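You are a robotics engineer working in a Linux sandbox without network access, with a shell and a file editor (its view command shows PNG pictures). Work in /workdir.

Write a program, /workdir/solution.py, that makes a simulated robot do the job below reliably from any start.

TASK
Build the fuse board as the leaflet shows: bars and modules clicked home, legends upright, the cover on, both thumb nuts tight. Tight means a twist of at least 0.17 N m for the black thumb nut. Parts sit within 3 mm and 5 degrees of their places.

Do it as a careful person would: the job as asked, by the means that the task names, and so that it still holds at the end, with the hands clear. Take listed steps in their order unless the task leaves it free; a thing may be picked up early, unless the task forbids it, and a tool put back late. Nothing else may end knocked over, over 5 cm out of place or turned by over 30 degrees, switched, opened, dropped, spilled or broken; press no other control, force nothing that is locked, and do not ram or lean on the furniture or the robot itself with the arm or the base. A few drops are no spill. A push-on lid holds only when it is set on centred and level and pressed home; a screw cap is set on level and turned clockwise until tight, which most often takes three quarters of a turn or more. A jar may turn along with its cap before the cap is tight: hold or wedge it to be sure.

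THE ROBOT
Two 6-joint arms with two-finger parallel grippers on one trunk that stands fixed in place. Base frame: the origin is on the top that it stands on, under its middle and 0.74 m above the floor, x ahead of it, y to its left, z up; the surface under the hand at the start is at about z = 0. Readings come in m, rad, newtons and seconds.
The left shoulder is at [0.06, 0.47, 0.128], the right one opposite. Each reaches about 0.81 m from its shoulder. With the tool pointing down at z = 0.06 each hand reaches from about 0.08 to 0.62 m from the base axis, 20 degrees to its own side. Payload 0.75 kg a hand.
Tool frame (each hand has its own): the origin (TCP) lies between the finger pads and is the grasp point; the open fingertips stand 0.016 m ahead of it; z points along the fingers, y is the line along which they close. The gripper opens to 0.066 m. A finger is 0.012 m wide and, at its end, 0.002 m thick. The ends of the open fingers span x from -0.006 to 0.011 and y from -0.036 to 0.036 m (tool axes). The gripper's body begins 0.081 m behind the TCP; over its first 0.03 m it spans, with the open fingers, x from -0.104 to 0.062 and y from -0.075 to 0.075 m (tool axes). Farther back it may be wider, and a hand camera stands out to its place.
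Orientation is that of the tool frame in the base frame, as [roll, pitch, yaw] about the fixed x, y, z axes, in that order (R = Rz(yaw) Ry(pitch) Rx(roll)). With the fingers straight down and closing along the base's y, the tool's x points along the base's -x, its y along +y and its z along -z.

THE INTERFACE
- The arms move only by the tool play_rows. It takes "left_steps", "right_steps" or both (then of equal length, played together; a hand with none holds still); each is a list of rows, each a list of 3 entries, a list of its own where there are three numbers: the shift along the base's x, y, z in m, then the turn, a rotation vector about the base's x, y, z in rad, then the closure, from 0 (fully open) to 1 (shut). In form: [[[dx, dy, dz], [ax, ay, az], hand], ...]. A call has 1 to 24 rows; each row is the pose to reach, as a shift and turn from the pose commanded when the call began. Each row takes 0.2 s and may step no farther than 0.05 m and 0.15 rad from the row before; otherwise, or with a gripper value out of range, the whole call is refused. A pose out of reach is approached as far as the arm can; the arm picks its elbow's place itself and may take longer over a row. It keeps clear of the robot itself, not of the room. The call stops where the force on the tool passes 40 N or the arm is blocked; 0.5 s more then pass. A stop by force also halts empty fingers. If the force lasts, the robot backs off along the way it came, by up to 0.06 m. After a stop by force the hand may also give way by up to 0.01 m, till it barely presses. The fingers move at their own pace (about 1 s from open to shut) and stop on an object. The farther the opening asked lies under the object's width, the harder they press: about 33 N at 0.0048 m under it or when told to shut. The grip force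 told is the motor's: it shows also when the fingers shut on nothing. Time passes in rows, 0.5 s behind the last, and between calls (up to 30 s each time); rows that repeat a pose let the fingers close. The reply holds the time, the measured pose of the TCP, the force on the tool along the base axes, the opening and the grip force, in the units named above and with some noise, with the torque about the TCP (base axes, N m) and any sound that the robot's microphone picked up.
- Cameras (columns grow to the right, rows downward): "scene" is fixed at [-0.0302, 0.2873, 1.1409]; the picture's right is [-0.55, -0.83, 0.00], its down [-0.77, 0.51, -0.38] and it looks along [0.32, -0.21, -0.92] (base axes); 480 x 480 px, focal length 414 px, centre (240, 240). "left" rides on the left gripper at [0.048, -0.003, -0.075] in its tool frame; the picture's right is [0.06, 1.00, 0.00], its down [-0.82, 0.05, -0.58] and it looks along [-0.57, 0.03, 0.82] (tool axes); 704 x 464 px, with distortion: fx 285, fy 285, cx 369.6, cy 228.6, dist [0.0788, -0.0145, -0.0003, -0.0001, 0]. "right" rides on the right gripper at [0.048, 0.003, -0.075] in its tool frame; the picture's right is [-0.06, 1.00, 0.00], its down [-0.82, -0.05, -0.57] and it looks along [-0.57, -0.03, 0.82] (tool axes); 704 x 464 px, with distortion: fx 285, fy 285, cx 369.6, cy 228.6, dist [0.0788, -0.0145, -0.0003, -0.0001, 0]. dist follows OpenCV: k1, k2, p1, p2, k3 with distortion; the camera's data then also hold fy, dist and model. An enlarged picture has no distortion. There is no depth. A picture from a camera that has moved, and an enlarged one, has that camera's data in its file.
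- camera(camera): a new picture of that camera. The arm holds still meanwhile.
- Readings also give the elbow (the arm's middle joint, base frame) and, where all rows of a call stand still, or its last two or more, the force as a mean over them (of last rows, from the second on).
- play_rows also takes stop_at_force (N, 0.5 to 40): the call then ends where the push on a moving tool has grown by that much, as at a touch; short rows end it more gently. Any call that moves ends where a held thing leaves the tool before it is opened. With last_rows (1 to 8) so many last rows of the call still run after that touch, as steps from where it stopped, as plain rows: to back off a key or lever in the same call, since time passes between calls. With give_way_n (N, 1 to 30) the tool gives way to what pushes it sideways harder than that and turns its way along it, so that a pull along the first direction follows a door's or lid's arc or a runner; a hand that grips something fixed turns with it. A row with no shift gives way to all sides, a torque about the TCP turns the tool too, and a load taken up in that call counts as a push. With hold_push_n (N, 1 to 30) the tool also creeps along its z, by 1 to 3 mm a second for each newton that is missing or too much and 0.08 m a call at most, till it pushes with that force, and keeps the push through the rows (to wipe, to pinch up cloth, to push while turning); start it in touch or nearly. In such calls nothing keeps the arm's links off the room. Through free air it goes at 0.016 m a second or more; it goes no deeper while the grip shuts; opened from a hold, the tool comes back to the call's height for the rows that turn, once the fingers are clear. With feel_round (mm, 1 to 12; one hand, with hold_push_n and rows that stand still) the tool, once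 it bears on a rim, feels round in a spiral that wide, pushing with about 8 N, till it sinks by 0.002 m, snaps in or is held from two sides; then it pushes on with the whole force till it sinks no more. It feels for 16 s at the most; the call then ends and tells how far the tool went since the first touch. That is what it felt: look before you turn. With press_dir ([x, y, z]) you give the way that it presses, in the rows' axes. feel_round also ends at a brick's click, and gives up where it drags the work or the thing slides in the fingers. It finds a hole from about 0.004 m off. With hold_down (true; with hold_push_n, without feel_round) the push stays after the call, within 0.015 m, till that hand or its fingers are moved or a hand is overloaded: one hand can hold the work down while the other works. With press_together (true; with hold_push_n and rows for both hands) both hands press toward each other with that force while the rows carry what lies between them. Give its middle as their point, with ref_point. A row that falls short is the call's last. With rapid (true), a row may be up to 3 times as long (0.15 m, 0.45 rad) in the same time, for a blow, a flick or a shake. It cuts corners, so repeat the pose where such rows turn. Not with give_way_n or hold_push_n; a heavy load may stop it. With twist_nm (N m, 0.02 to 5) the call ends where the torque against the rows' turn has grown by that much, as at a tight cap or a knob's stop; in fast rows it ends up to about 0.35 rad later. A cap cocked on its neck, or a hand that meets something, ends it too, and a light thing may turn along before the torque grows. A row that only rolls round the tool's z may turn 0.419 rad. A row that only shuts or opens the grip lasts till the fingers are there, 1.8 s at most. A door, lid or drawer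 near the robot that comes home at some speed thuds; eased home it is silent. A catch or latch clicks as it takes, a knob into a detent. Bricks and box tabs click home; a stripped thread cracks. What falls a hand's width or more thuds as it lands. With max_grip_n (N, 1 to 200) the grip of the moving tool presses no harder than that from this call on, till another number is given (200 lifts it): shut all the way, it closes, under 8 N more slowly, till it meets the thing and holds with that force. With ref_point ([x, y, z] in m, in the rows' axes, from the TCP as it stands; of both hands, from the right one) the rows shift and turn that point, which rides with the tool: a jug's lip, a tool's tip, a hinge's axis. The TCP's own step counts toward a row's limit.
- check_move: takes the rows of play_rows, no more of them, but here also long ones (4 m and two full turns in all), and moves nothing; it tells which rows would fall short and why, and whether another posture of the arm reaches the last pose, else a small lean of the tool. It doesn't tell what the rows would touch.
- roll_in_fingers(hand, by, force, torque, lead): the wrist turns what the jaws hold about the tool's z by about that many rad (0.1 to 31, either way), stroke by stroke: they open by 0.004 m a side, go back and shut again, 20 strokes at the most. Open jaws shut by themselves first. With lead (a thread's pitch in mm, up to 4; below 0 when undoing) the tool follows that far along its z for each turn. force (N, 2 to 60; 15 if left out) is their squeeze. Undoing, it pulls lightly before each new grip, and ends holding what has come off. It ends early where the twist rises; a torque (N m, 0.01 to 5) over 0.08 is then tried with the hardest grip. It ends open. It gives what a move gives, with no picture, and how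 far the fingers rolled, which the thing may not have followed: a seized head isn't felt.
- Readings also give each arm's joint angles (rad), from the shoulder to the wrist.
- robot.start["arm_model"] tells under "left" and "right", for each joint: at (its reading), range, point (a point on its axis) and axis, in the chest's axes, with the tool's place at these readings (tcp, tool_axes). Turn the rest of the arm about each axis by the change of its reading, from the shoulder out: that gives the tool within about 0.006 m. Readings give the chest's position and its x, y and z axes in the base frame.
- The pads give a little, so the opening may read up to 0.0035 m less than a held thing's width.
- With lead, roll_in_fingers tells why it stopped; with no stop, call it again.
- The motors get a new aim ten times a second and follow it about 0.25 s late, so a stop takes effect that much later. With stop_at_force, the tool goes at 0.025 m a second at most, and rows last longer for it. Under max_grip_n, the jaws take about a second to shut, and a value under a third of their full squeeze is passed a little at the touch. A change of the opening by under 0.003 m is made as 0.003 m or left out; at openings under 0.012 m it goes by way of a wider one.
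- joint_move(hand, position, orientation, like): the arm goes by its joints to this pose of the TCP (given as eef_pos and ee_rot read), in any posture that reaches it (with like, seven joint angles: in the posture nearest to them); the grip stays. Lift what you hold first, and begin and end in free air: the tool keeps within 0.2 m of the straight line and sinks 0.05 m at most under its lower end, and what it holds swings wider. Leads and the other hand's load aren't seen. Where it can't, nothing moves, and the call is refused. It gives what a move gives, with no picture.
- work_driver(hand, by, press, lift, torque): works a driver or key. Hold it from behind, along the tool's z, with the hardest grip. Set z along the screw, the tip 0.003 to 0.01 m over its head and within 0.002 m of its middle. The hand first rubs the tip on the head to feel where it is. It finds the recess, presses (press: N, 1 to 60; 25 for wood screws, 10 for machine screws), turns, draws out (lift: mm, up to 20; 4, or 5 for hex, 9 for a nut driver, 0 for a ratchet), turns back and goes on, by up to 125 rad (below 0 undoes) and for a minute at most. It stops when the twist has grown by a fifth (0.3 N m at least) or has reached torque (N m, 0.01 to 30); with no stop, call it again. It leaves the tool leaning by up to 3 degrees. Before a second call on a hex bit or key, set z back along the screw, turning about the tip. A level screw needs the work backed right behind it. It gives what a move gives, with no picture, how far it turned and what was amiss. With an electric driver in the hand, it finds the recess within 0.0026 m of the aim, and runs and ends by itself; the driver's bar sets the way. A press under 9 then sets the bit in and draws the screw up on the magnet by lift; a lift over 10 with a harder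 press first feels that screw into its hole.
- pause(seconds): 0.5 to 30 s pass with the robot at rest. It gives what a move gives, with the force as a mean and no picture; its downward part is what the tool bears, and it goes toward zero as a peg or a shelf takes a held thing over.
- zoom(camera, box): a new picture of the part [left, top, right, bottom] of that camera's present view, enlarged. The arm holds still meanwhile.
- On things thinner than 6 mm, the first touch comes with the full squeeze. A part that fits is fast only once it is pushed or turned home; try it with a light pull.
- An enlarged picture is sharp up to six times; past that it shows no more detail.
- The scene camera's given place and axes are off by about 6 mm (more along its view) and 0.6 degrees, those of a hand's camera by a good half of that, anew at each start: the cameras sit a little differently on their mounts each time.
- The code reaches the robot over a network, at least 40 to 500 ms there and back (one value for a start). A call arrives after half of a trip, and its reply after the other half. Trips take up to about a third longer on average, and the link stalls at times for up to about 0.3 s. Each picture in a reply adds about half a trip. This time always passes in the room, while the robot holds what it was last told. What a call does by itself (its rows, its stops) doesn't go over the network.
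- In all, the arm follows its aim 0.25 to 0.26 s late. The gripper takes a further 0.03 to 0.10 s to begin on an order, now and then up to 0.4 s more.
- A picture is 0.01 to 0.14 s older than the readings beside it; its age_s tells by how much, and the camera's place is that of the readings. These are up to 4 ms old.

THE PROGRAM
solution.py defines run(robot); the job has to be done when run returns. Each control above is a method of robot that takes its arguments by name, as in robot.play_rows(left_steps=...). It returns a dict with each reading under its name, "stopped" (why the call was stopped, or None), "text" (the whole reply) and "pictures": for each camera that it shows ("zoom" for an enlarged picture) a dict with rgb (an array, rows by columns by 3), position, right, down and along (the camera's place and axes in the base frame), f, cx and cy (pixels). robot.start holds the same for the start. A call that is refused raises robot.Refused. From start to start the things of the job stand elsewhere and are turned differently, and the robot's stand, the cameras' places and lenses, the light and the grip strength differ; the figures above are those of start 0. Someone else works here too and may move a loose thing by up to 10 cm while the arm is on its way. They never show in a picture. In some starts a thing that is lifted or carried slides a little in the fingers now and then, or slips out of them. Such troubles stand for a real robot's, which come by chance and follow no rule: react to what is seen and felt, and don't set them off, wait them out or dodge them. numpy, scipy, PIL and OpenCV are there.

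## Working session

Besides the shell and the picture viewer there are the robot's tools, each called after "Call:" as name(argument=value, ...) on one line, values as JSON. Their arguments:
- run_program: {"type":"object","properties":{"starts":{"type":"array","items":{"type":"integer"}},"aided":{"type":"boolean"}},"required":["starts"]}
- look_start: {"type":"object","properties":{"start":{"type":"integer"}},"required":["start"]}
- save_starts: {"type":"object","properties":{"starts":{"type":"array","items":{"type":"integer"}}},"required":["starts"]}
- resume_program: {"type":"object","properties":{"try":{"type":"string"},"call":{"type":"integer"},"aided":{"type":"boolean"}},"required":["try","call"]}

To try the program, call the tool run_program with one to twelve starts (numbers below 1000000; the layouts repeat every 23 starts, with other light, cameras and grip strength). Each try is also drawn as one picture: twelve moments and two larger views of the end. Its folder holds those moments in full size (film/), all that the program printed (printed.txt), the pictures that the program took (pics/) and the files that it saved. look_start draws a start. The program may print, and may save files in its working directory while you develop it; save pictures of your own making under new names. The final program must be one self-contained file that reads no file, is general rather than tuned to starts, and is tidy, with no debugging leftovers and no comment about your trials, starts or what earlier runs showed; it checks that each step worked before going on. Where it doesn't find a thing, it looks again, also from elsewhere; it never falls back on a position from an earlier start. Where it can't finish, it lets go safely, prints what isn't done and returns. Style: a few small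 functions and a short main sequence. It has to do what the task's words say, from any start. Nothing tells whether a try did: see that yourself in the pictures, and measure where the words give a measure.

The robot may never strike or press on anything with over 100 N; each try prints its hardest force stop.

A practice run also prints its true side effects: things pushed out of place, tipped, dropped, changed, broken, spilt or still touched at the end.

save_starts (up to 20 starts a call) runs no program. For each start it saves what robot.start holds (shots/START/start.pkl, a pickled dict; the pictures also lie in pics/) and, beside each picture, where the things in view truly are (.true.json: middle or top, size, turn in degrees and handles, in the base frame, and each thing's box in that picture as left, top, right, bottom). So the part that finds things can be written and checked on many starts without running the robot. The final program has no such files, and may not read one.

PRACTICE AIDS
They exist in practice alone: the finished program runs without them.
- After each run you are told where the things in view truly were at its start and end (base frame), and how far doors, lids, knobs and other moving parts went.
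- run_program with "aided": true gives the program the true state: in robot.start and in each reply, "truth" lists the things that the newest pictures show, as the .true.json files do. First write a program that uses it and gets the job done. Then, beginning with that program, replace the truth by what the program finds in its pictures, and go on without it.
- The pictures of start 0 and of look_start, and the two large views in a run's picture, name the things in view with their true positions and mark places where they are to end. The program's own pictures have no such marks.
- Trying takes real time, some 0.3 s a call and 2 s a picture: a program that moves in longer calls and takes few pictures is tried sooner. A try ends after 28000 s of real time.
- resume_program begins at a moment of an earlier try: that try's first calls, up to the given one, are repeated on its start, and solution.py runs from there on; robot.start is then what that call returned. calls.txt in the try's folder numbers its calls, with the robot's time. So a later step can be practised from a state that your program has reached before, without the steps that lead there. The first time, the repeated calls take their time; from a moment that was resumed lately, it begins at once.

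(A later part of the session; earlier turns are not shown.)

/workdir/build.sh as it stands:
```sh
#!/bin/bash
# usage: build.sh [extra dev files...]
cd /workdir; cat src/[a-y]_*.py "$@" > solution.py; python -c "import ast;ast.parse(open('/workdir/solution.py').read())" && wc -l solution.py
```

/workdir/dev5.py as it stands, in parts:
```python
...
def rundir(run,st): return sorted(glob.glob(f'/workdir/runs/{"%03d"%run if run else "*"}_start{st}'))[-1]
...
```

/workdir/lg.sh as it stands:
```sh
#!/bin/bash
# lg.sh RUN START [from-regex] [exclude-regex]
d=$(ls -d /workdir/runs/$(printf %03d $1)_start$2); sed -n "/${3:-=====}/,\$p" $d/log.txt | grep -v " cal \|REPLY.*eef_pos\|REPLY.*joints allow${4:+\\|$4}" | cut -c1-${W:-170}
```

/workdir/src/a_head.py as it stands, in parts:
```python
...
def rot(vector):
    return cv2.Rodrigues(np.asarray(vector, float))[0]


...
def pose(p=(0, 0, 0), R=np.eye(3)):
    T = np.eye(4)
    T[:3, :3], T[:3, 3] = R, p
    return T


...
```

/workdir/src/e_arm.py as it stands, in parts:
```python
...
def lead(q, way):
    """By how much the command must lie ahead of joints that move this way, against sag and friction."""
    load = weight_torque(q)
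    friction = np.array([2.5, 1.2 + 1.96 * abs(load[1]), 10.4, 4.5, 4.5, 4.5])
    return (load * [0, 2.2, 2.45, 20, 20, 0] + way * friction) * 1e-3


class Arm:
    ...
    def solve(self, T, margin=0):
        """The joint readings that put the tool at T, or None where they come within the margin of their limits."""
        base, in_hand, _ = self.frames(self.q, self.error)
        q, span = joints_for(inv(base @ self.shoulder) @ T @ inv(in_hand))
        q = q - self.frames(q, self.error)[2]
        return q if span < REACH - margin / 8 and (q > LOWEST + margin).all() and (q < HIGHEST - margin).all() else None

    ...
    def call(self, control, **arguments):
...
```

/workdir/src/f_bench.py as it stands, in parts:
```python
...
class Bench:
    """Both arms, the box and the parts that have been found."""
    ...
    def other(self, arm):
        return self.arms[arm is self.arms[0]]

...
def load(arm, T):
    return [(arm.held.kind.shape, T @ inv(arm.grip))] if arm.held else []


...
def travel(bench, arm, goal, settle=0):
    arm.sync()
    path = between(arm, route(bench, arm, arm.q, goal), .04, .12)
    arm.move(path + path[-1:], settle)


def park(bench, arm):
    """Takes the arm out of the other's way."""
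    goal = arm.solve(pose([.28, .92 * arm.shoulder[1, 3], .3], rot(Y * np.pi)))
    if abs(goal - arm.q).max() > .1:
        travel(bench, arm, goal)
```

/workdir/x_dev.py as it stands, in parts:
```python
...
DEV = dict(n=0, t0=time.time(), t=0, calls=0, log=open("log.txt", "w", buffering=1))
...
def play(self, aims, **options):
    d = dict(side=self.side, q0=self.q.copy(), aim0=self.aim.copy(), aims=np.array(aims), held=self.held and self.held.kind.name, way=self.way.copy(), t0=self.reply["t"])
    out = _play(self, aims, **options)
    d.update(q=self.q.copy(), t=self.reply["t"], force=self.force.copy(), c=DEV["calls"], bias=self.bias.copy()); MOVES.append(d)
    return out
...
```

```bash
cd /workdir && cat src/j_work.py x_dev.py x_main1.py dev5.py sheet.py
```

```text
# ---------------------------------------------------------------- handling

def reach(bench, arm, T):
    goal = arm.solve(T)
    if goal is None:
        raise Setback(f"the {arm.side} arm does not reach there")
    travel(bench, arm, goal)


def close_on(pick, part):
    arm, grasp = pick.arm, pick.grasp
    arm.move(arm.line(part.T @ grasp.G, .007), settle=1)
    LOG("at grasp", gap(part.T @ grasp.G, arm.tool()) / U)
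    arm.open_to(0)
    LOG("width", arm.opening / MM, grasp.width / MM)
    if not -.005 < arm.opening - grasp.width < .003:
        let_go(arm, pick.opening)
        raise Setback(f"the fingers missed the {part.kind.name}")
    arm.held, arm.grip = part, grasp.G


def let_go(arm, opening, back=.03):
    """Opens the hand where it is and draws it back along the fingers."""
    arm.relax()
    if arm.held:
        arm.held.T, arm.held = arm.tool() @ inv(arm.grip), None
    arm.open_to(opening)
    arm.move(arm.line(arm.tool() @ pose(-back * Z)))


def pick_up(bench, pick, part):
    arm, planned = pick.arm, part.T
    LOG("pick", part.kind.name, arm.side, lean(part.T @ pick.grasp.G) / DEG, pick.grasp.G[:3, 3] / MM, pick.grasp.G[:3, 2], pick.opening)
    park(bench, bench.other(arm))
    reach(bench, arm, hovers(part.T @ pick.grasp.G, pick.opening)[0])
    see_part(bench, arm, part)
    part.T = levelled(part.kind.shape, part.T)
    opening = apart(planned, part.T)[1] < 20 * DEG and pick_opening(bench, arm, part, pick.grasp, part.T)
    if not opening:
        raise Setback(f"the {part.kind.name} lies otherwise than it seemed")
    arm.open_to(opening)
    arm.move(arm.line(hovers(part.T @ pick.grasp.G, opening)[1]))
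    see_part(bench, arm, part)
    part.T = levelled(part.kind.shape, part.T)
    close_on(pick, part)
    arm.move(arm.line(shifted(arm.tool(), .025 * Z), .006))


def set_down(bench, arm, T):
    """Leaves the held part on the mat at pose T."""
    opening = arm.opening + .014
    LOG("set down", T[:3, 3] / MM, lean(T @ arm.grip) / DEG)
    reach(bench, arm, shifted(T, .03 * Z) @ arm.grip)
    see_load(bench, arm)
    arm.move(arm.line(shifted(T, .005 * Z) @ arm.grip), settle=1)
    arm.follow(arm.line(shifted(T, -.003 * Z) @ arm.grip, .002))
    LOG("down", gap(T @ arm.grip, arm.tool()) / U)
    let_go(arm, opening)


def hand_over(bench, give, take, T):
    """Passes the held part to the other hand at pose T."""
    part = give.arm.held
    LOG("hand over", T[:3, 3] / MM, give.grasp.G[:3, 3] / MM, give.grasp.G[:3, 2], take.grasp.G[:3, 3] / MM, take.grasp.G[:3, 2])
    reach(bench, give.arm, T @ give.arm.grip)
    see_load(bench, give.arm)
    reach(bench, take.arm, part.T @ take.grasp.G @ pose(-.07 * Z))
    take.arm.open_to(take.opening)
    for back in (.03, 0):
        see_part(bench, take.arm, part)
        if back:
            take.arm.move(take.arm.line(part.T @ take.grasp.G @ pose(-back * Z)))
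    close_on(take, part)
    let_go(give.arm, give.opening, .07)
    park(bench, give.arm)


def fetch(bench, kind, seat):
    """Gets a part into a hand that can seat it, turning it on the mat or between the hands if need be.

    Gives the arm and the pose that the part is to take.
    """
    part = locate(bench, kind, seat)
    way = directly(bench, part, part.T, seat)
    if not way:
        turn = by_the_mat(bench, part, seat)
        if turn:
            pick_up(bench, turn[0], part)
            set_down(bench, turn[0].arm, turn[1])
            part.T = turn[1]
            way = directly(bench, part, part.T, seat)
    if way:
        pick_up(bench, way[0], part)
        return way[0].arm, way[1]
    way = by_hands(bench, part, seat)
    if not way:
        part.misses += 1
        lose(bench, part, "cannot be taken as it lies")
    pick_up(bench, way[0], part)
    hand_over(bench, *way[:3])
    return way[1].arm, way[3]


def bring(bench, arm, target):
    """Steers the held part to just over its seat."""
    part = arm.held
    kind, corners = part.kind, block(*np.c_[part.kind.shape.low, part.kind.shape.high].ravel()[:4], 0, 0)
    reach(bench, arm, over(bench, kind, target, CRUISE - target[2, 3]) @ arm.grip)
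    see_load(bench, arm)
    for k, height in enumerate(kind.entry + np.array([.016, .006, .003, .003, .003, .003])):
        goal = over(bench, kind, target, height)
        arm.run_up(goal @ arm.grip, -bench.box[:3, :3] @ kind.way_in)
        see_load(bench, arm)
        off = abs(apply(part.T, corners) - apply(goal, corners))[:, :2].max()
        LOG("servo", height / MM, gap(goal, part.T) / U, off / MM)
        if k > 0 and off < .5 * MM:
            break


def insert(bench, arm, target):
    part = arm.held
    kind, opening = part.kind, max(.014, arm.opening + .007)
    bring(bench, arm, target)
    for height in (max(kind.entry - .005, .001), 0):
        heard = arm.follow(arm.line(over(bench, kind, target, height) @ arm.grip, .002))[0]
        LOG("in", height / MM, gap(target @ arm.grip, arm.tool()) / U, arm.force, heard)
        see_load(bench, arm)
        LOG("seen", gap(target, part.T) / U)
    for newtons in (12, 20, 28):
        heard = arm.push(target @ arm.grip, newtons)
        LOG("pushed", newtons, gap(target @ arm.grip, arm.tool()) / U, heard)
        see_load(bench, arm)
        LOG("seen", gap(target, part.T) / U)
        if heard:
            break
    let_go(arm, opening)
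    part.T, part.seated = target, True
    see_part(bench, arm, part)
    LOG("left", gap(target, part.T) / U)
    part.T = target


def recover(bench):
    """Frees both hands after a setback."""
    for arm in bench.arms:
        arm.relax()
        if arm.held:
            part = arm.held
            if arm.opening < .002:
                arm.held = None
                arm.open_to(.03)
                bench.parts.remove(part)
                bench.lost_at = arm.tool()[:3, 3] * [1, 1, 0] + .02 * Z
                continue
            grasp = Grasp(arm.grip, arm.opening, 0)
            arm.move(arm.line(shifted(arm.tool(), .03 * Z)))
            for T in resting_places(bench, arm, part, grasp, part.kind.rests + ON_X + ON_Y + UPSIDE_DOWN, list(free_spots(bench, part))):
                set_down(bench, arm, T)
                break


def fit_in(bench, kind, seat):
    for _ in range(4):
        try:
            insert(bench, *fetch(bench, kind, bench.box @ seat))
            return True
        except Setback as setback:
            LOG("SETBACK", setback)
            recover(bench)
    return False


import os, time, pickle, traceback
U = np.repeat([MM, DEG], 3)
DEV = dict(n=0, t0=time.time(), t=0, calls=0, log=open("log.txt", "w", buffering=1))
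def _f(a):
    if isinstance(a, np.ndarray): return "[" + " ".join(_f(x) for x in a.ravel()) + "]"
    if isinstance(a, (float, np.floating)): return ("%.2f" if abs(a) < 1 else "%.1f") % a
    return str(a)
def LOG(*a): DEV["log"].write("%5.0f c%d %s\n" % (DEV["t"], DEV["calls"], " ".join(_f(x) for x in a)))
def FOUND(name, T, share, gain, right):
    if name.startswith("=>"): LOG(name, T[:3, 3] / MM, T[2, :3], share, gain * 1e6, right)
def CALL(arm, control, arguments):
    r = arm.reply; DEV["t"] = r["t"]; DEV["calls"] += 1
    rest = " | ".join(l for l in r["text"].split("\n") if not l.startswith(("left_", "right_", "chest", "t:", "left joints", "right joints", "heard")) and l.strip())
    if r["stopped"] or r.get("heard") or rest: LOG("REPLY", control, r["stopped"], r.get("heard", ""), rest[:260])
def _draw(v, things, others):
    a = np.ascontiguousarray(np.clip(255 * (v.rgb / 255.) ** .7, 0, 255).astype(np.uint8))
    P, uv, n, L, *_ = outline(v, things, others, 9999); t = np.c_[n[:, 1], -n[:, 0]] * np.minimum(L, 30)[:, None] * .2
    for p, q in zip(uv - t, uv + t): cv2.line(a, tuple(np.int32(p * 16)), tuple(np.int32(q * 16)), (255, 0, 255), 1, cv2.LINE_AA, 4)
    return a
def SHOW(tag, views, things, *rest):
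    others = []
    if isinstance(things, Bench): th = things.things(); things, others = th[:1] + th[4:], th[1:4]
    else: others, rest = rest[0], rest[1:]
    for v in views if isinstance(views, list) else [views]:
        DEV["n"] += 1; a = _draw(v, things, others)
        cv2.putText(a, "%d %s" % (DEV["n"], tag), (5, 20), 0, .6, (255, 255, 0), 2)
        cv2.imwrite("s%03d.jpg" % DEV["n"], a[..., ::-1])
        names = {id(s): k for k, s in SHAPES.items()}
        pickle.dump(dict(tag=tag, png=cv2.imencode(".png", v.rgb)[1], f=v.f, centre=v.centre, T=v.T, free=np.packbits(v.free), shape=v.free.shape,
                         things=[(names.get(id(s)), T) for s, T in things], others=[(names.get(id(s)), T) for s, T in others]), open("s%03d.pkl" % DEV["n"], "wb"))
    LOG("#%d" % DEV["n"], tag, *rest)
SHAPES = dict(box=BOX, mat=MAT, table=TABLE, leaflet=LEAFLET, **{k.name: k.shape for k in KINDS})
MOVES = []
_play, _learn = Arm.play, Arm.learn
def play(self, aims, **options):
    d = dict(side=self.side, q0=self.q.copy(), aim0=self.aim.copy(), aims=np.array(aims), held=self.held and self.held.kind.name, way=self.way.copy(), t0=self.reply["t"])
    out = _play(self, aims, **options)
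    d.update(q=self.q.copy(), t=self.reply["t"], force=self.force.copy(), c=DEV["calls"], bias=self.bias.copy()); MOVES.append(d)
    return out
def learn(self, T, doubt):
    MOVES.append(dict(side=self.side, seen=inv(DEV["bench"].box) @ T, doubt=doubt, q=self.q.copy(), aim=self.aim.copy(), way=self.way.copy(), c=DEV["calls"], held=self.held and self.held.kind.name))
    _learn(self, T, doubt)
Arm.play, Arm.learn = play, learn
def run(robot):
    bench = DEV['bench'] = Bench(robot)
    try:
        find_box(bench)
        LOG("box", bench.box[:3, 3] / MM, turn_of(bench.box) / DEG)
        survey(bench)
        pickle.dump(dict(box=bench.box, parts=[(p.kind.name, p.T) for p in bench.parts], arms=[(a.error, a.mount, a.q) for a in bench.arms]), open("state.pkl", "wb"))
        for kind, seats in TODO(robot):
            for k in seats:
                LOG("=====", kind.name, k, round(time.time() - DEV["t0"]))
                print(kind.name, fit_in(bench, kind, kind.seats[k]), end="; ")
    except Exception:
        LOG(traceback.format_exc()); print(traceback.format_exc()[-400:])
    pickle.dump(MOVES, open('moves.pkl', 'wb'))
    print(round(time.time() - DEV["t0"]))
def TODO(robot):
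    return [(KINDS[0], [3]), (KINDS[3], [0]), (KINDS[6], [0]), (KINDS[7], [0, 1]), (KINDS[8], [0])]
from tools import *
import time,sys,os
for f in sorted(glob.glob('/workdir/src/[a-y]_*.py')): exec(compile(open(f).read(),f,'exec'))
np.set_printoptions(linewidth=200,suppress=True,precision=2)
U=np.repeat([MM,DEG],3); KN={k.name:k for k in KINDS}
SHAPES = dict(box=BOX, mat=MAT, table=TABLE, leaflet=LEAFLET, **{k.name: k.shape for k in KINDS})
def LOG(*a): pass
FOUND=SHOW=CALL=LOG
class Fake:
    class Refused(Exception): pass
    def __init__(s): s.start=start(0)
def rundir(run,st): return sorted(glob.glob(f'/workdir/runs/{"%03d"%run if run else "*"}_start{st}'))[-1]
def bench_of(parts,box=None):
    b=Bench(Fake()); b.box=pose([.305,.045,.009],rot(-Z*np.pi/2)) if box is None else box
    b.parts=[Part(KN[n],levelled(KN[n].shape,T)) for n,T in parts]
    for a in b.arms: a.q=a.solve(pose([.28, .92 * a.shoulder[1, 3], .3], rot(Y * np.pi)))
    return b
def shot(run,st,n):
    d=pickle.load(open(rundir(run,st)+'/s%03d.pkl'%n,'rb'))
    v=View(dict(rgb=cv2.imdecode(d['png'],1),f=d['f'],cx=d['centre'][0]+.5,cy=d['centre'][1]+.5,position=d['T'][:3,3],right=d['T'][:3,0],down=d['T'][:3,1],along=d['T'][:3,2]))
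    v.free=np.unpackbits(d['free'])[:np.prod(d['shape'])].reshape(d['shape'])
    return v,[(SHAPES[n],T) for n,T in d['things'] if n],[(SHAPES[n],T) for n,T in d['others'] if n]
def draw(v,things,others=[],scale=1,g=.7,crop=None,col=(255,0,255),a=None):
    if a is None: a=cv2.resize(gam(v.rgb,g),None,fx=scale,fy=scale,interpolation=cv2.INTER_CUBIC)
    if things:
        P,uv,n,L,c,*_=outline(v,things,others,9999); t=np.c_[n[:,1],-n[:,0]]*np.minimum(L,30)[:,None]*.25
        for p,q in zip(uv-t,uv+t): cv2.line(a,tuple(np.int32(((p+.5)*scale-.5)*16)),tuple(np.int32(((q+.5)*scale-.5)*16)),col,1,cv2.LINE_AA,4)
    if crop is not None: a=a[max(0,int(crop[1]*scale)):int(crop[3]*scale),max(0,int(crop[0]*scale)):int(crop[2]*scale)]
    return np.ascontiguousarray(a)
def closeup(v,shape,T,others=[],size=300,over=True,g=.6,pad=1.15):
    c=v.project(apply(T,shape.middle)); r=pad*shape.radius*v.f/np.linalg.norm(v.T[:3,3]-apply(T,shape.middle)); s=size/2/r
    A=np.array([[s,0,size/2-s*c[0]],[0,s,size/2-s*c[1]]]); a=cv2.warpAffine(gam(v.rgb,g),A,(size,size),flags=cv2.INTER_CUBIC)
    if over:
        P,uv,n,L,*_=outline(v,[(shape,T)],others,9999); t=np.c_[n[:,1],-n[:,0]]*np.minimum(L,30)[:,None]*.2
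        for p,q in zip(uv-t,uv+t): cv2.line(a,tuple(np.int32((p*s+A[:,2])*16)),tuple(np.int32((q*s+A[:,2])*16)),(255,0,255),1,cv2.LINE_AA,4)
    return a
from tools import *
import sys
# sheet.py RUN cols scale ST:n,n-m ...
run,cols,scale=int(sys.argv[1]),int(sys.argv[2]),float(sys.argv[3]); out=[]
for a in sys.argv[4:]:
    st,ks=a.split(':'); d=sorted(glob.glob(f'/workdir/runs/{"%03d"%run if run else "*"}_start{st}'))[-1]
    for k in ks.split(','):
        k=list(map(int,k.split('-')))
        for n in range(k[0],k[-1]+1): out.append(im(d+'/s%03d.jpg'%n))
grid(out,cols,'/workdir/v/a.png',scale)
```

```bash
cd /workdir && W=150 ./lg.sh 13 7 "=====" "#.* load\|#.* part" | head -120
```

```text
   87 c27 ===== grommet 3 130
   87 c27 pick grommet left 0.08 [0.00 1.5 22.5] [0.00 -0.00 -1.0] 0.05
  118 c32 at grasp [-0.41 -0.94 -0.49 -0.00 0.12 0.08]
  120 c33 width 31.8 34.0
  122 c34 set down [464.0 304.0 9.0] 0.00
  131 c38 down [0.92 0.31 -1.2 0.09 0.03 -0.16]
  134 c41 pick grommet left 30.0 [1.5 0.00 25.7] [-0.50 0.00 -0.87] 0.03
  146 c46 at grasp [0.02 1.3 -0.53 0.27 0.21 0.04]
  148 c47 width 10.4 12.0
  160 c51 servo 42.0 [-0.62 0.75 0.28 1.00 0.20 0.03] 0.75
  162 c52 servo 32.0 [-0.11 1.4 -2.6 0.15 0.35 -0.03] 1.4
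  164 c53 servo 29.0 [0.26 -1.5 1.3 -1.0 -0.25 0.09] 1.5
  167 c54 servo 29.0 [0.62 0.31 1.5 0.58 -0.10 0.15] 0.67
  169 c55 servo 29.0 [0.30 0.31 -0.66 0.17 0.04 -0.27] 0.38
  171 c56 in 21.0 [-0.35 -0.32 22.5 0.14 -0.10 -0.32] [0.80 -0.50 2.3] 
  171 c56 seen [-0.34 -1.3 22.2 -1.8 -0.09 -0.31]
  175 c57 in 0.00 [0.08 -2.4 3.0 -0.18 -0.31 -0.09] [-5.6 6.0 0.10] 
  175 c57 seen [0.44 -2.2 3.8 1.6 -0.22 0.08]
  178 c59 pushed 12 [-0.05 -3.8 0.40 -0.31 0.04 -0.13] 
  178 c59 seen [0.40 -3.4 -0.26 -0.91 -0.05 0.04]
  182 c61 pushed 20 [0.65 -2.8 -0.89 -0.12 0.13 0.24] 
  182 c61 seen [0.43 -3.2 -0.39 -0.58 0.03 0.09]
  186 c63 pushed 28 [0.71 -2.9 -0.81 -0.49 0.02 0.06] 
  186 c63 seen [0.39 -3.3 -0.47 -0.63 0.03 -0.04]
  190 c66 left [0.49 -0.47 0.81 -0.22 -0.18 0.09]
  190 c66 ===== busbar 0 272
  190 c66 pick busbar right 0.57 [16.0 0.00 24.0] [0.00 0.00 -1.0] 0.02
  208 c72 at grasp [-0.93 -0.17 -1.4 -0.03 0.03 -0.06]
  209 c73 width 5.0 6.0
  222 c77 servo 28.0 [-1.1 -0.26 -3.9 -0.57 0.45 -0.13] 1.3
  224 c78 servo 18.0 [0.12 0.01 -1.0 0.10 -0.10 0.07] 0.23
  227 c79 in 7.0 [0.22 0.31 8.7 0.21 -0.13 -0.08] [0.80 1.7 1.0] 
  227 c79 seen [0.26 0.12 8.1 0.14 -0.04 -0.08]
  229 c80 in 0.00 [0.20 0.04 2.0 0.09 -0.02 -0.07] [0.40 0.00 1.7] 
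  229 c80 seen [0.38 -0.11 2.3 0.21 -0.37 -0.13]
  233 c82 pushed 12 [0.66 -0.90 0.35 -0.02 -0.17 -0.10] 
  233 c82 seen [0.37 -1.1 0.81 -0.37 -0.13 -0.08]
  237 c84 pushed 20 [0.28 -0.98 1.6 -0.16 -0.21 -0.08] 
  237 c84 seen [0.45 -1.1 0.83 -0.28 -0.16 -0.09]
  241 c86 pushed 28 [0.45 -0.81 0.34 -0.18 -0.20 -0.08] 
  241 c86 seen [0.36 -1.0 0.88 -0.44 0.12 -0.09]
  245 c89 left [0.42 0.03 0.86 -0.45 0.37 -0.03]
  245 c89 ===== black breaker 0 359
  245 c89 pick black breaker right 20.3 [-0.34 0.00 69.3] [-0.34 0.00 -0.94] 0.06
  258 c94 at grasp [1.3 0.20 -0.15 0.10 -0.03 0.03]
  260 c95 width 44.2 45.0
  270 c98 servo 22.0 [0.55 0.83 -2.1 2.0 0.49 -0.08] 0.89
  272 c99 servo 12.0 [1.8 -0.55 1.1 0.07 -0.33 -0.19] 1.8
  274 c100 servo 9.0 [-0.71 -0.29 -1.3 0.12 0.18 0.03] 0.71
  277 c101 servo 9.0 [-0.41 0.05 0.31 -0.07 0.15 -0.20] 0.44
  279 c102 in 1.0 [-0.15 0.14 4.9 0.16 -0.02 0.14] [1.9 2.0 9.9] 
  279 c102 seen [0.15 2.1 4.6 1.5 -0.11 0.10]
  281 c103 in 0.00 [-0.57 1.6 4.5 0.47 -0.50 0.17] [-2.8 -7.5 1.9] 
  281 c103 seen [0.22 2.0 5.0 0.50 -0.55 0.06]
  285 c105 pushed 12 [-0.60 2.1 3.2 0.20 -0.27 0.12] 
  285 c105 seen [0.64 0.23 2.9 -1.8 -0.59 -0.14]
  288 c106 REPLY play_rows None snap 
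  289 c107 pushed 20 [1.4 0.78 -0.12 -0.45 -0.09 -0.15] snap
  289 c107 seen [0.41 0.43 0.01 -0.66 0.13 -0.04]
  293 c110 left [0.44 0.46 -0.27 -0.86 0.05 -0.05]
  293 c110 ===== purple breaker 0 454
  293 c110 pick purple breaker right 20.0 [-0.34 0.00 69.3] [-0.34 0.00 -0.94] 0.06
  305 c115 at grasp [1.2 1.5 0.39 0.03 -0.29 0.17]
  307 c116 width 44.2 45.0
  315 c119 servo 22.0 [1.6 0.05 -3.6 1.4 0.13 0.23] 1.6
  318 c120 servo 12.0 [0.24 0.14 -0.20 0.40 0.08 -0.10] 0.26
  320 c121 in 1.0 [2.4 -1.2 5.3 0.03 -0.34 -0.22] [-2.2 -4.8 8.1] 
  320 c121 seen [2.5 -2.7 5.6 -1.9 -0.60 -0.37]
  322 c122 in 0.00 [3.4 -0.44 5.1 0.20 -0.02 -0.37] [4.2 4.4 5.2] 
  322 c122 seen [3.7 1.6 5.3 2.2 -0.07 -0.35]
  326 c124 pushed 12 [2.0 -2.8 6.5 0.77 -0.02 -0.42] 
  326 c124 seen [2.1 -2.2 5.4 0.72 0.15 -0.40]
  330 c126 pushed 20 [2.6 -2.7 5.6 0.82 0.22 -0.80] 
  330 c126 seen [2.3 -4.0 5.3 -1.2 0.15 -0.93]
  334 c128 pushed 28 [3.2 -3.7 5.9 0.19 0.50 -1.00] 
  334 c128 seen [2.4 -3.8 6.1 0.05 0.42 -0.99]
  338 c131 left [0.48 -3.9 -0.27 0.20 -0.03 -0.04]
  338 c131 ===== purple breaker 1 557
  338 c131 pick purple breaker right 9.9 [1.3 0.00 69.0] [-0.17 0.00 -0.98] 0.06
  350 c136 at grasp [-0.10 0.83 -0.37 0.03 -0.13 -0.45]
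  352 c137 width 44.2 45.0
  362 c140 servo 22.0 [-0.05 -4.3 -9.5 -1.0 0.48 -0.45] 4.6
  364 c141 REPLY play_rows None snap 
  364 c141 servo 12.0 [3.3 0.27 4.7 0.17 -0.51 -0.14] 3.3
  366 c142 servo 9.0 [-1.4 0.23 0.76 -0.12 -0.05 0.04] 1.4
  369 c143 servo 9.0 [0.74 -0.42 -0.60 0.04 -0.06 -0.03] 0.74
  371 c144 servo 9.0 [-2.4 0.65 -0.99 -0.18 0.27 0.25] 2.5
  373 c145 servo 9.0 [1.5 -1.4 -1.3 -0.22 0.14 -0.33] 1.6
  375 c146 in 1.0 [1.7 0.12 5.0 0.12 -0.33 -0.09] [1.7 1.0 5.9] 
  375 c146 seen [1.9 0.23 5.1 0.30 -0.49 -0.19]
  377 c147 in 0.00 [1.5 0.22 5.2 0.40 -0.54 -0.20] [-1.1 -5.4 5.6] 
  377 c147 seen [1.9 0.22 5.0 0.28 -0.47 -0.18]
  381 c149 pushed 12 [1.6 -0.48 4.5 0.41 -0.14 -0.13] 
  381 c149 seen [1.4 0.44 3.8 0.19 0.08 -0.06]
  385 c151 pushed 20 [0.70 0.33 2.9 0.44 0.18 -0.02] 
  385 c151 seen [0.68 0.41 3.1 0.21 0.25 -0.04]
  388 c152 REPLY play_rows None snap 
  389 c153 pushed 28 [0.21 0.64 -0.00 0.21 0.37 -0.04] snap
  389 c153 seen [0.32 0.44 -0.40 0.18 0.05 -0.05]
  393 c156 left [0.26 0.43 -0.60 0.10 0.11 -0.04]
  393 c156 ===== yellow breaker 0 681
  393 c156 pick yellow breaker right 10.0 [-2.2 0.00 71.5] [-0.17 0.00 -0.98] 0.06
  405 c161 at grasp [-1.7 -0.03 0.23 0.14 0.25 0.62]
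  406 c162 width 44.2 45.0
  416 c165 servo 22.0 [1.5 -1.7 -3.3 -0.09 -0.24 -0.58] 2.2
  418 c166 servo 12.0 [1.2 -0.46 -0.47 -0.23 -0.51 -0.11] 1.2
  420 c167 servo 9.0 [-1.4 0.30 -2.0 -0.19 0.14 0.48] 1.4
  422 c168 servo 9.0 [1.4 0.73 -2.1 1.1 0.01 -0.19] 1.5
  425 c169 servo 9.0 [-0.39 0.46 3.8 0.18 -0.08 -0.15] 0.57
  427 c170 servo 9.0 [0.11 0.03 1.5 0.01 0.01 0.03] 0.11
  429 c171 in 1.0 [0.90 -1.5 4.1 -0.10 0.05 -0.16] [0.90 0.40 12.5] 
  429 c171 seen [0.73 0.20 4.3 0.71 -0.09 -0.15]
  431 c172 in 0.00 [0.42 0.47 4.3 0.65 -0.19 -0.01] [-4.4 -9.0 0.90] 
  431 c172 seen [0.56 0.21 4.2 0.52 0.02 -0.06]
  435 c174 pushed 12 [0.57 0.25 2.9 -0.07 -0.07 -0.12] 
  435 c174 seen [0.81 0.13 2.7 -0.14 -0.20 -0.13]
  438 c175 REPLY play_rows None snap 
  439 c176 pushed 20 [0.24 0.51 0.05 -0.29 0.01 -0.15] snap
  439 c176 seen [0.70 0.09 0.28 -0.23 -0.20 -0.11]
  443 c179 left [0.38 0.34 -0.29 -0.43 0.07 -0.02]
```

```bash
cd /workdir && W=170 ./lg.sh 13 8 "=====" "#.* load" | head -90
```

```text
   74 c27 ===== grommet 3 107
   74 c27 SETBACK the grommet cannot be taken as it lies
  114 c32 => grommet [476.0 197.6 8.8] [0.00 0.01 1.00] 0.47 225.1 0.88
  114 c32 #21 search
  114 c32 SETBACK the grommet cannot be taken as it lies
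  140 c37 => grommet [476.5 197.9 9.2] [-0.01 0.01 1.00] 0.47 197.4 0.84
  140 c37 #24 search
  140 c37 SETBACK the grommet cannot be taken as it lies
  168 c42 => grommet [476.3 197.7 9.0] [0.00 -0.01 1.00] 0.46 194.6 0.84
  168 c42 #27 search
  168 c42 SETBACK the grommet cannot be taken as it lies
  186 c44 ===== busbar 0 269
  193 c47 => grommet [476.4 197.6 10.3] [0.01 0.01 1.00] 0.44 192.4 0.84
  193 c47 #30 search
  193 c47 pick busbar right 5.3 [-24.0 0.00 24.0] [0.00 0.00 -1.0] 0.02
  202 c49 #31 part busbar 0.49 0.95 [-5.0 2.1 16.2 1.6 4.0 -0.13]
  206 c51 #32 part busbar 0.43 0.95 [-0.93 -0.62 -1.1 0.99 -0.39 -0.06]
  209 c53 at grasp [0.46 1.2 -0.11 -0.10 -0.15 0.05]
  210 c54 width 5.0 6.0
  222 c58 servo 28.0 [2.2 0.16 -0.39 -0.01 0.00 -0.25] 2.5
  224 c59 servo 18.0 [-1.5 0.13 1.3 -0.08 1.3 0.05] 1.6
  226 c60 servo 15.0 [1.2 -0.59 -2.0 0.57 -1.6 0.11] 1.4
  228 c61 servo 15.0 [-0.51 0.24 1.1 -0.10 -0.15 0.05] 0.58
  230 c62 servo 15.0 [-0.18 0.31 -0.14 -0.04 1.7 0.09] 0.34
  232 c63 in 7.0 [-0.12 -0.82 7.8 -0.07 -0.01 -0.16] [4.2 9.4 -1.6] 
  232 c63 seen [-0.03 -0.58 9.0 -0.07 0.05 -0.17]
  233 c64 in 0.00 [-0.34 -0.05 2.4 0.20 -0.04 0.02] [0.30 1.2 4.5] 
  233 c64 seen [0.22 -0.34 -0.19 0.79 -1.5 0.01]
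  237 c66 pushed 12 [0.31 -0.76 -0.55 0.06 -0.62 0.23] 
  237 c66 seen [0.43 -0.83 1.0 -0.59 -0.71 0.14]
  240 c68 pushed 20 [-0.32 -0.82 0.09 -0.35 -0.39 0.31] 
  240 c68 seen [-0.22 -0.63 0.40 -0.19 -0.17 0.14]
  244 c70 pushed 28 [0.04 -0.60 0.84 -0.17 -0.29 0.17] 
  244 c70 seen [-0.09 -0.60 0.52 -0.11 -0.30 0.17]
  247 c73 #44 part busbar 0.51 0.93 [0.20 -0.69 1.1 -0.48 0.08 0.22]
  247 c73 left [0.20 -0.69 1.1 -0.48 0.08 0.22]
  247 c73 ===== black breaker 0 367
  247 c73 pick black breaker right 9.8 [-2.2 0.00 69.0] [-0.17 0.00 -0.98] 0.06
  253 c74 #45 part black breaker 0.63 0.78 [1.7 0.67 -0.35 0.22 -0.24 -0.38]
  257 c76 #46 part black breaker 0.63 0.80 [0.11 -0.37 0.08 0.03 -0.01 -0.10]
  260 c78 at grasp [-0.42 0.44 -1.2 -0.12 -0.00 0.33]
  261 c79 width 44.2 45.0
  270 c82 servo 22.0 [0.44 -2.1 -4.9 -0.43 0.19 -0.23] 2.3
  272 c83 servo 12.0 [0.82 -1.0 -0.16 -0.17 -0.01 -0.04] 1.0
  274 c84 servo 9.0 [-1.1 -0.67 -2.6 -0.05 0.03 -0.18] 1.1
  276 c85 servo 9.0 [-1.2 0.36 2.1 -0.03 0.11 0.36] 1.2
  278 c86 servo 9.0 [0.09 1.3 1.7 0.17 -0.14 0.16] 1.4
  280 c87 servo 9.0 [0.17 0.14 -1.7 -0.11 0.05 -0.39] 0.42
  282 c88 in 1.0 [1.1 0.59 4.9 0.39 -0.05 -0.10] [1.8 1.9 8.7] 
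  282 c88 seen [1.2 0.35 4.4 -0.37 -0.09 -0.07]
  283 c89 in 0.00 [1.4 0.14 3.5 0.15 -0.24 -0.02] [4.0 7.0 2.0] 
  283 c89 seen [1.2 0.36 4.4 0.23 -0.13 -0.03]
  287 c91 pushed 12 [0.36 -0.60 3.7 0.68 -0.27 -0.03] 
  287 c91 seen [1.1 0.39 4.2 0.71 -0.36 -0.04]
  290 c93 pushed 20 [0.71 -0.34 4.8 0.71 -0.36 -0.03] 
  290 c93 seen [0.92 0.39 3.9 0.72 -0.25 -0.02]
  293 c95 pushed 28 [-0.40 -0.08 2.3 0.56 -0.15 -0.02] 
  293 c95 seen [0.11 0.43 1.9 0.61 -0.12 -0.01]
  297 c98 #59 part black breaker 0.54 0.86 [0.02 0.37 1.8 0.50 -0.08 0.08]
  297 c98 left [0.02 0.37 1.8 0.50 -0.08 0.08]
  297 c98 ===== purple breaker 0 476
  297 c98 pick purple breaker right 0.18 [-0.50 0.00 68.5] [0.00 0.00 -1.0] 0.06
  301 c99 #60 part purple breaker 0.61 0.85 [0.27 -0.91 -2.0 -0.38 0.16 -0.18]
  304 c101 #61 part purple breaker 0.59 0.85 [-0.05 -0.58 0.02 -0.47 -0.00 -0.08]
  307 c103 at grasp [-0.90 -0.46 -1.5 -0.22 0.26 -0.13]
  309 c104 width 44.2 45.0
  317 c107 servo 22.0 [2.9 -1.4 0.32 -0.09 -0.47 -0.53] 3.0
  319 c108 servo 12.0 [-2.2 0.20 -2.6 0.01 -0.16 0.28] 2.2
  321 c109 servo 9.0 [-0.12 0.37 1.5 0.10 0.05 -0.17] 0.49
  323 c110 in 1.0 [0.07 -0.03 5.1 0.10 0.05 -0.18] [0.20 0.90 8.4] 
  323 c110 seen [-0.11 0.11 4.9 0.11 0.05 -0.19]
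  324 c111 in 0.00 [-0.01 0.05 4.0 0.17 0.02 -0.19] [0.60 0.40 11.5] 
  324 c111 seen [0.08 0.06 4.3 0.14 -0.01 -0.20]
  327 c112 REPLY play_rows None snap 
  328 c113 pushed 12 [-0.25 -0.13 0.12 0.14 -0.27 -0.12] snap
  328 c113 seen [0.12 0.07 0.40 0.11 -0.21 -0.16]
  331 c116 #69 part purple breaker 0.52 0.72 [-0.42 0.19 -0.36 0.04 0.12 0.01]
  331 c116 left [-0.42 0.19 -0.36 0.04 0.12 0.01]
  331 c116 ===== purple breaker 1 547
  331 c116 pick purple breaker right 0.27 [-0.50 0.00 68.5] [0.00 0.00 -1.0] 0.06
  336 c117 #70 part purple breaker 0.60 0.86 [1.8 0.81 0.18 0.22 -0.00 -0.26]
  339 c119 #71 part purple breaker 0.59 0.85 [-0.15 -0.36 -0.06 0.01 -0.09 -0.11]
  342 c121 at grasp [-0.32 -0.21 -0.34 0.03 -0.06 0.04]
  344 c122 width 44.2 45.0
  353 c125 servo 22.0 [-0.12 -2.1 -7.3 -0.68 -0.27 -0.37] 2.3
  355 c126 servo 12.0 [1.3 -0.91 -1.7 -0.08 0.20 -0.26] 1.4
  357 c127 servo 9.0 [0.93 -0.38 -0.65 0.04 0.02 0.09] 0.95
  359 c128 servo 9.0 [0.33 -0.36 0.88 0.22 -0.22 -0.25] 0.54
  360 c129 servo 9.0 [-2.2 -0.31 0.93 -0.10 -0.13 -0.10] 2.2
  362 c130 servo 9.0 [-1.0 -2.2 -3.2 -0.59 0.69 0.07] 2.2
```

```bash
cd /workdir && cat > t35.py <<'E'
from dev5 import *
M=pickle.load(open(rundir(13,int(sys.argv[1]))+'/moves.pkl','rb'))
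np.set_printoptions(precision=1,linewidth=220)
lo,hi=int(sys.argv[2]),int(sys.argv[3])
for m in M:
    if 'aims' in m and lo<=m['c']<=hi:
        A=m['aims']; aim=A[-1]
        sag=lead(m['q'],0); fr=lead(m['q'],1)-sag
        print(m['c'],m['side'][0],len(A),'dq',(m['q']-m['q0'])*1e3,'way',m['way'],'e',(aim-m['q']-sag)*1e3,'fr',fr*1e3)
E
OMP_NUM_THREADS=1 python t35.py 7 133 172
```

```text
133 r 1 dq [ 0.  0.  0.  0. -2.  0.] way [-1  1  1  1 -1 -1] e [-0.7  4.6 12.3  1.4 -7.2 -2.6] fr [ 2.5 10.  10.4  4.5  4.5  4.5]
134 r 3 dq [ -3.  28.  57.   5. -85. -16.] way [-1  1  1  1 -1 -1] e [-1.6 12.   6.4  5.7 -0.5 -8.5] fr [ 2.5 10.1 10.4  4.5  4.5  4.5]
135 r 5 dq [ 12.  61.  33.  19. -75. -22.] way [ 1  1  1  1 -1 -1] e [  4.5   6.7  12.3   0.5 -10.8   2.7] fr [ 2.5 10.6 10.4  4.5  4.5  4.5]
136 r 1 dq [  4.  -7.   9.  -5. -16.  21.] way [ 1 -1  1 -1 -1  1] e [  1.7 -11.8   9.3  -0.7  -4.8   4.5] fr [ 2.5 10.5 10.4  4.5  4.5  4.5]
137 r 1 dq [0. 0. 0. 0. 0. 0.] way [ 1 -1  1 -1 -1  1] e [  1.7 -11.8   9.3  -0.7  -4.8   4.5] fr [ 2.5 10.5 10.4  4.5  4.5  4.5]
138 r 5 dq [  0. -35. -44.  -5.  85.  17.] way [ 1 -1 -1 -1  1  1] e [  1.7 -17.1  -4.   -5.3   2.    6.3] fr [ 2.5 10.3 10.4  4.5  4.5  4.5]
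139 r 17 dq [  862.   674. -1260.  -121.   465.   935.] way [ 1 -1  1 -1 -1 -1] e [ -4.5 -27.3  17.1   2.7  -6.4   0.2] fr [ 2.5 19.  10.4  4.5  4.5  4.5]
140 r 11 dq [  -4.   24.  210.    2. -206.    0.] way [ 1  1  1  1 -1 -1] e [ 3.6  7.1  3.2 -0.5 -5.1 -1.2] fr [ 2.5 19.1 10.4  4.5  4.5  4.5]
141 r 5 dq [  0.  -9.   5.   2. -30.  -8.] way [ 1  1  1  1 -1 -1] e [ 6.9 13.1  7.3 -0.4 -0.3  0.1] fr [ 2.5 19.1 10.4  4.5  4.5  4.5]
142 r 5 dq [  6.   5.  16.   5. -11.   0.] way [ 1  1  1  1 -1 -1] e [ 2.9 12.7  8.6  1.7 -4.4 -2.3] fr [ 2.5 19.1 10.4  4.5  4.5  4.5]
143 r 5 dq [-6. -1.  5.  4. -6. -6.] way [ 1  1  1  1 -1 -1] e [ 5.5 14.3  5.4  0.1 -2.   0.3] fr [ 2.5 19.1 10.4  4.5  4.5  4.5]
144 r 5 dq [6. 0. 0. 1. 1. 2.] way [ 1  1  1  1 -1 -1] e [ 0.7 15.4  1.3 -0.5  1.  -0.6] fr [ 2.5 19.1 10.4  4.5  4.5  4.5]
145 r 5 dq [-7.  0.  2. -3. -1.  4.] way [ 1  1  1  1 -1 -1] e [ 4.7 11.2  3.8 -0.4 -3.5 -3.4] fr [ 2.5 19.1 10.4  4.5  4.5  4.5]
146 r 4 dq [  3.   1.   8.  -4. -18.  -2.] way [ 1  1  1  1 -1 -1] e [  5.7  13.4  13.1   3.6 -10.3  -5.2] fr [ 2.5 19.1 10.4  4.5  4.5  4.5]
147 r 3 dq [ 0.  0.  0.  0. -2.  0.] way [ 1  1  1  1 -1 -1] e [ 5.7 19.4  5.2  5.5 -2.3 -7.5] fr [ 2.5 19.1 10.4  4.5  4.5  4.5]
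148 r 8 dq [-3.  0.  4.  7. -1. -4.] way [ 1  1  1  1 -1 -1] e [ 5.8 49.1 21.9  2.7 -2.  -4.3] fr [ 2.5 19.1 10.4  4.5  4.5  4.5]
149 r 1 dq [ 0.  0. -2.  0.  0. -1.] way [ 1  1  1  1 -1 -1] e [ 0.  0.  2. -0.  0.  1.] fr [ 2.5 19.1 10.4  4.5  4.5  4.5]
150 r 8 dq [ 0. -3. 11.  4. -9.  0.] way [ 1  1  1  1 -1 -1] e [ 5.7 59.6 32.6 -3.4  0.1 -2.8] fr [ 2.5 19.1 10.4  4.5  4.5  4.5]
151 r 1 dq [ 0.  0. -2.  0.  0. -2.] way [ 1  1  1  1 -1 -1] e [ 0.  0.  2. -0.  0.  2.] fr [ 2.5 19.1 10.4  4.5  4.5  4.5]
152 r 8 dq [ 0.  3.  5.  2. -7.  0.] way [ 1  1  1  1 -1 -1] e [ 6.  68.4 45.  -4.7  1.8 -1.6] fr [ 2.5 19.1 10.4  4.5  4.5  4.5]
153 r 1 dq [1. 0. 0. 0. 0. 0.] way [ 1  1  1  1 -1 -1] e [-1.  0.  0.  0.  0.  0.] fr [ 2.5 19.1 10.4  4.5  4.5  4.5]
154 r 1 dq [0. 0. 0. 0. 0. 0.] way [ 1  1  1  1 -1 -1] e [0. 0. 0. 0. 0. 0.] fr [ 2.5 19.1 10.4  4.5  4.5  4.5]
155 r 1 dq [ 0.  0.  0.  0. -2.  0.] way [ 1  1  1  1 -1 -1] e [0. 0. 0. 0. 2. 0.] fr [ 2.5 19.1 10.4  4.5  4.5  4.5]
156 r 3 dq [ -3. -48. -30.   0.  66.   2.] way [-1 -1 -1  1  1  1] e [ -3.8 -15.5  -9.   -0.    7.6   5.5] fr [ 2.5 18.8 10.4  4.5  4.5  4.5]
157 r 11 dq [ -517. -1007.  1269.    68.  -174.  -566.] way [-1 -1  1  1 -1 -1] e [ 0.8 -9.9  8.5 -0.4 -3.6 -1.5] fr [ 2.5  6.  10.4  4.5  4.5  4.5]
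158 r 1 dq [ 0. -4.  4.  0. -2. -3.] way [-1 -1  1  1 -1 -1] e [ 0.8 -5.9  4.5 -0.4 -1.5  1.5] fr [ 2.5  5.9 10.4  4.5  4.5  4.5]
159 r 3 dq [  5.  21.  66.   1. -96.  -7.] way [ 1  1  1  1 -1 -1] e [ 4.1  5.4 10.2  3.6 -6.6 -0.1] fr [ 2.5  5.9 10.4  4.5  4.5  4.5]
160 r 5 dq [  14.   70.   51.   13. -119.    0.] way [ 1  1  1  1 -1 -1] e [ 1.9  4.4 11.5  5.4 -2.9 -6.8] fr [ 2.5  6.4 10.4  4.5  4.5  4.5]
161 r 1 dq [ -3.  -4.   3.   8.   9. -21.] way [-1 -1  1  1  1 -1] e [ 1.6 -7.8  9.9 -0.9  2.2  7.5] fr [ 2.5  6.4 10.4  4.5  4.5  4.5]
162 r 1 dq [-4. -1.  2.  2.  4.  0.] way [-1 -1  1  1  1 -1] e [ 5.6 -6.8  7.8 -2.9 -1.9  7.5] fr [ 2.5  6.4 10.4  4.5  4.5  4.5]
163 r 5 dq [  4. -46. -56.  -7. 101.  23.] way [-1 -1 -1 -1  1  1] e [ 1.6 -9.5 -7.3 -1.9  1.8  3.8] fr [ 2.5  6.1 10.4  4.5  4.5  4.5]
164 r 15 dq [  492.   916. -1459.   -96.   466.   575.] way [ 1 -1  1 -1 -1 -1] e [-1.4 -5.8 10.2 -1.3 -5.4  3. ] fr [ 2.5 18.2 10.4  4.5  4.5  4.5]
165 r 11 dq [  -2.   35.  194.   -2. -213.  -12.] way [ 1  1  1  1 -1 -1] e [ 2.9 17.8 -1.4  2.2  4.9 -2.9] fr [ 2.5 18.5 10.4  4.5  4.5  4.5]
166 r 5 dq [  2.  14.   2.   4. -10. -10.] way [ 1  1  1  1 -1 -1] e [ 2.7 14.3  1.2  4.4  1.1 -3.3] fr [ 2.5 18.6 10.4  4.5  4.5  4.5]
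167 r 5 dq [ -2.   7.   1.  12.  -4. -12.] way [ 1  1  1  1 -1 -1] e [ 2.1  9.8  4.9  3.3 -0.9  2.1] fr [ 2.5 18.7 10.4  4.5  4.5  4.5]
168 r 5 dq [-3.  0.  0. -3. -3.  8.] way [ 1  1  1  1 -1 -1] e [3.3 5.1 6.7 4.8 0.3 0.8] fr [ 2.5 18.7 10.4  4.5  4.5  4.5]
169 r 5 dq [  7.   6. -31.  -9.  38.   9.] way [ 1  1  1  1 -1 -1] e [ 2.5 10.3  9.2  3.5 -4.7 -1.2] fr [ 2.5 18.7 10.4  4.5  4.5  4.5]
170 r 5 dq [ 0.  5.  0. -2. -2. -2.] way [ 1  1  1  1 -1 -1] e [ 1.4 10.4 12.9  5.8 -7.7 -3.3] fr [ 2.5 18.8 10.4  4.5  4.5  4.5]
171 r 5 dq [ -2.   3.  16.   0. -17.   0.] way [ 1  1  1  1 -1 -1] e [  3.4  14.5  16.4   5.8 -17.3  -3.3] fr [ 2.5 18.8 10.4  4.5  4.5  4.5]
172 r 3 dq [ 2.  4. -7. -2.  3.  0.] way [ 1  1 -1 -1  1  1] e [  2.6  19.9 -10.5  -4.1   7.3   5. ] fr [ 2.5 18.8 10.4  4.5  4.5  4.5]
```

```bash
cd /workdir && cat > x_fric.py <<'E'
def run(robot):
    bench = DEV['bench'] = Bench(robot)
    rng = np.random.default_rng(1); out = []
    def rec(tag, arm): out.append((tag, arm.side, arm.reply["t"], arm.aim.copy(), arm.q.copy(), np.array(arm.reply[arm.side + "_eef_pos"])))
    for arm in bench.arms[::-1]:
        park(bench, bench.other(arm))
        R = rot(Z * (np.pi / 2 if arm.side == "right" else -np.pi / 2)) @ rot(Y * np.pi)
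        q0 = arm.solve(pose([.305, -.01 if arm.side == "right" else .1, .16], R))
        if q0 is None: q0 = arm.solve(pose([.305, -.01 if arm.side == "right" else .1, .16], rot(Y * np.pi)))
        travel(bench, arm, q0)
        mid = q0 + lead(q0, 0); fr = lead(q0, 1) - lead(q0, 0)
        for x in np.r_[np.arange(0, 40, 2), np.arange(40, -40, -2), np.arange(-40, 40, 2)]:
            arm.play([mid + x * 1e-3 * np.array([1, 1.5, 1.2, 1, -1, 1])]); rec("ramp", arm)
        for k in range(6):
            arm.play([mid + (-1) ** k * .04 * np.array([1, 1.5, 1.2, 1, -1, 1])]); rec("step", arm)
            for s in (.5, .5, 1, 2, 4):
                arm.call("pause", seconds=s); rec("pause", arm)
        for name, amps in (("d1", np.repeat(np.linspace(2, .4, 10) * (-1) ** np.arange(10), 2)), ("d2", np.linspace(3.5, .5, 20) * (-1) ** np.arange(20))):
            for k in range(12):
                c = mid + rng.normal(0, .008, 6)
                arm.play([c + a * fr * [1, -1, 1, 1, 1, 1] for a in amps] + [c]); rec(name, arm)
    pickle.dump(out, open("fric.pkl", "wb"))
E
./build.sh x_dev.py x_fric.py
```

```text
1625 solution.py
```

Call:
run_program(starts=[7,8])

```text
start 7: the program ran to its end; ended at 627 s after 339 calls; force stops 0; side effects: none; picture: runs/014_start7/film.png
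truly, at the start (base frame, m): slide-in grommet middle [0.486, 0.303, 0.021], turned 163.0 degrees; slide-in grommet middle [0.509, 0.392, 0.021], turned 3.0 degrees; slide-in grommet middle [0.432, 0.343, 0.021], turned -161.0 degrees; slide-in grommet middle [0.482, 0.197, 0.021], turned -120.0 degrees; orange busbar middle [0.46, -0.356, 0.021], turned 99.0 degrees; fuse board cover middle [0.305, 0.345, 0.033], turned -90.0 degrees; blue neutral bar middle [0.432, 0.127, 0.016], turned 78.0 degrees; green earth bar middle [0.459, -0.043, 0.016], turned -34.0 degrees; red main switch middle [0.155, 0.069, 0.022], turned 180.0 degrees; white trip switch middle [0.38, -0.147, 0.027], turned -111.0 degrees; black breaker middle [0.37, -0.318, 0.047], turned -90.0 degrees; purple breaker middle [0.245, -0.22, 0.047], turned -90.0 degrees; purple breaker middle [0.37, -0.367, 0.047], turned -90.0 degrees; yellow breaker middle [0.245, -0.318, 0.047], turned -90.0 degrees; blue breaker middle [0.37, -0.269, 0.047], turned -90.0 degrees; blue breaker middle [0.245, -0.367, 0.047], turned -90.0 degrees
truly, at the end (base frame, m): slide-in grommet middle [0.486, 0.303, 0.021], turned 163.0 degrees; slide-in grommet middle [0.509, 0.392, 0.021], turned 3.0 degrees; slide-in grommet middle [0.432, 0.343, 0.021], turned -161.0 degrees; slide-in grommet middle [0.482, 0.197, 0.021], turned -120.0 degrees; orange busbar middle [0.46, -0.356, 0.021], turned 99.0 degrees; fuse board cover middle [0.305, 0.345, 0.033], turned -90.0 degrees; blue neutral bar middle [0.432, 0.127, 0.016], turned 78.0 degrees; green earth bar middle [0.459, -0.043, 0.016], turned -34.0 degrees; red main switch middle [0.155, 0.069, 0.022], turned 180.0 degrees; white trip switch middle [0.38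, -0.147, 0.027], turned -111.0 degrees; black breaker middle [0.37, -0.318, 0.047], turned -90.0 degrees; purple breaker middle [0.245, -0.22, 0.047], turned -90.0 degrees; purple breaker middle [0.37, -0.367, 0.047], turned -90.0 degrees; yellow breaker middle [0.245, -0.318, 0.047], turned -90.0 degrees; blue breaker middle [0.37, -0.269, 0.047], turned -90.0 degrees; blue breaker middle [0.245, -0.367, 0.047], turned -90.0 degrees

start 8: the program ran to its end; ended at 575 s after 339 calls; force stops 0; side effects: none; picture: runs/014_start8/film.png
truly, at the start (base frame, m): slide-in grommet middle [0.509, 0.463, 0.006], turned 157.0 degrees; slide-in grommet middle [0.447, 0.243, 0.021], turned 105.0 degrees; slide-in grommet middle [0.503, 0.238, 0.021], turned -83.0 degrees; slide-in grommet middle [0.475, 0.197, 0.021], turned -90.0 degrees; orange busbar middle [0.468, -0.382, 0.021], turned 99.0 degrees; fuse board cover middle [0.309, 0.365, 0.033], turned -94.0 degrees; blue neutral bar middle [0.442, 0.072, 0.016], turned 105.0 degrees; green earth bar middle [0.469, -0.079, 0.016], turned 116.0 degrees; red main switch middle [0.164, -0.193, 0.024], turned 180.0 degrees; white trip switch middle [0.424, -0.222, 0.027], turned -101.0 degrees; black breaker middle [0.37, -0.368, 0.047], turned -90.0 degrees; purple breaker middle [0.245, -0.27, 0.047], turned -90.0 degrees; purple breaker middle [0.37, -0.417, 0.047], turned -90.0 degrees; yellow breaker middle [0.245, -0.368, 0.047], turned -90.0 degrees; blue breaker middle [0.37, -0.319, 0.047], turned -90.0 degrees; blue breaker middle [0.245, -0.417, 0.047], turned -90.0 degrees
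truly, at the end (base frame, m): slide-in grommet middle [0.509, 0.463, 0.006], turned 157.0 degrees; slide-in grommet middle [0.447, 0.243, 0.021], turned 105.0 degrees; slide-in grommet middle [0.503, 0.238, 0.021], turned -83.0 degrees; slide-in grommet middle [0.475, 0.197, 0.021], turned -90.0 degrees; orange busbar middle [0.468, -0.382, 0.021], turned 99.0 degrees; fuse board cover middle [0.309, 0.365, 0.033], turned -94.0 degrees; blue neutral bar middle [0.442, 0.072, 0.016], turned 105.0 degrees; red main switch middle [0.164, -0.193, 0.024], turned 180.0 degrees; white trip switch middle [0.424, -0.222, 0.027], turned -101.0 degrees; black breaker middle [0.37, -0.368, 0.047], turned -90.0 degrees; purple breaker middle [0.245, -0.27, 0.047], turned -90.0 degrees; purple breaker middle [0.37, -0.417, 0.047], turned -90.0 degrees; yellow breaker middle [0.245, -0.368, 0.047], turned -90.0 degrees; blue breaker middle [0.37, -0.319, 0.047], turned -90.0 degrees; blue breaker middle [0.245, -0.417, 0.047], turned -90.0 degrees; green breaker middle [0.37, -0.27, 0.047], turned -90.0 degrees
```

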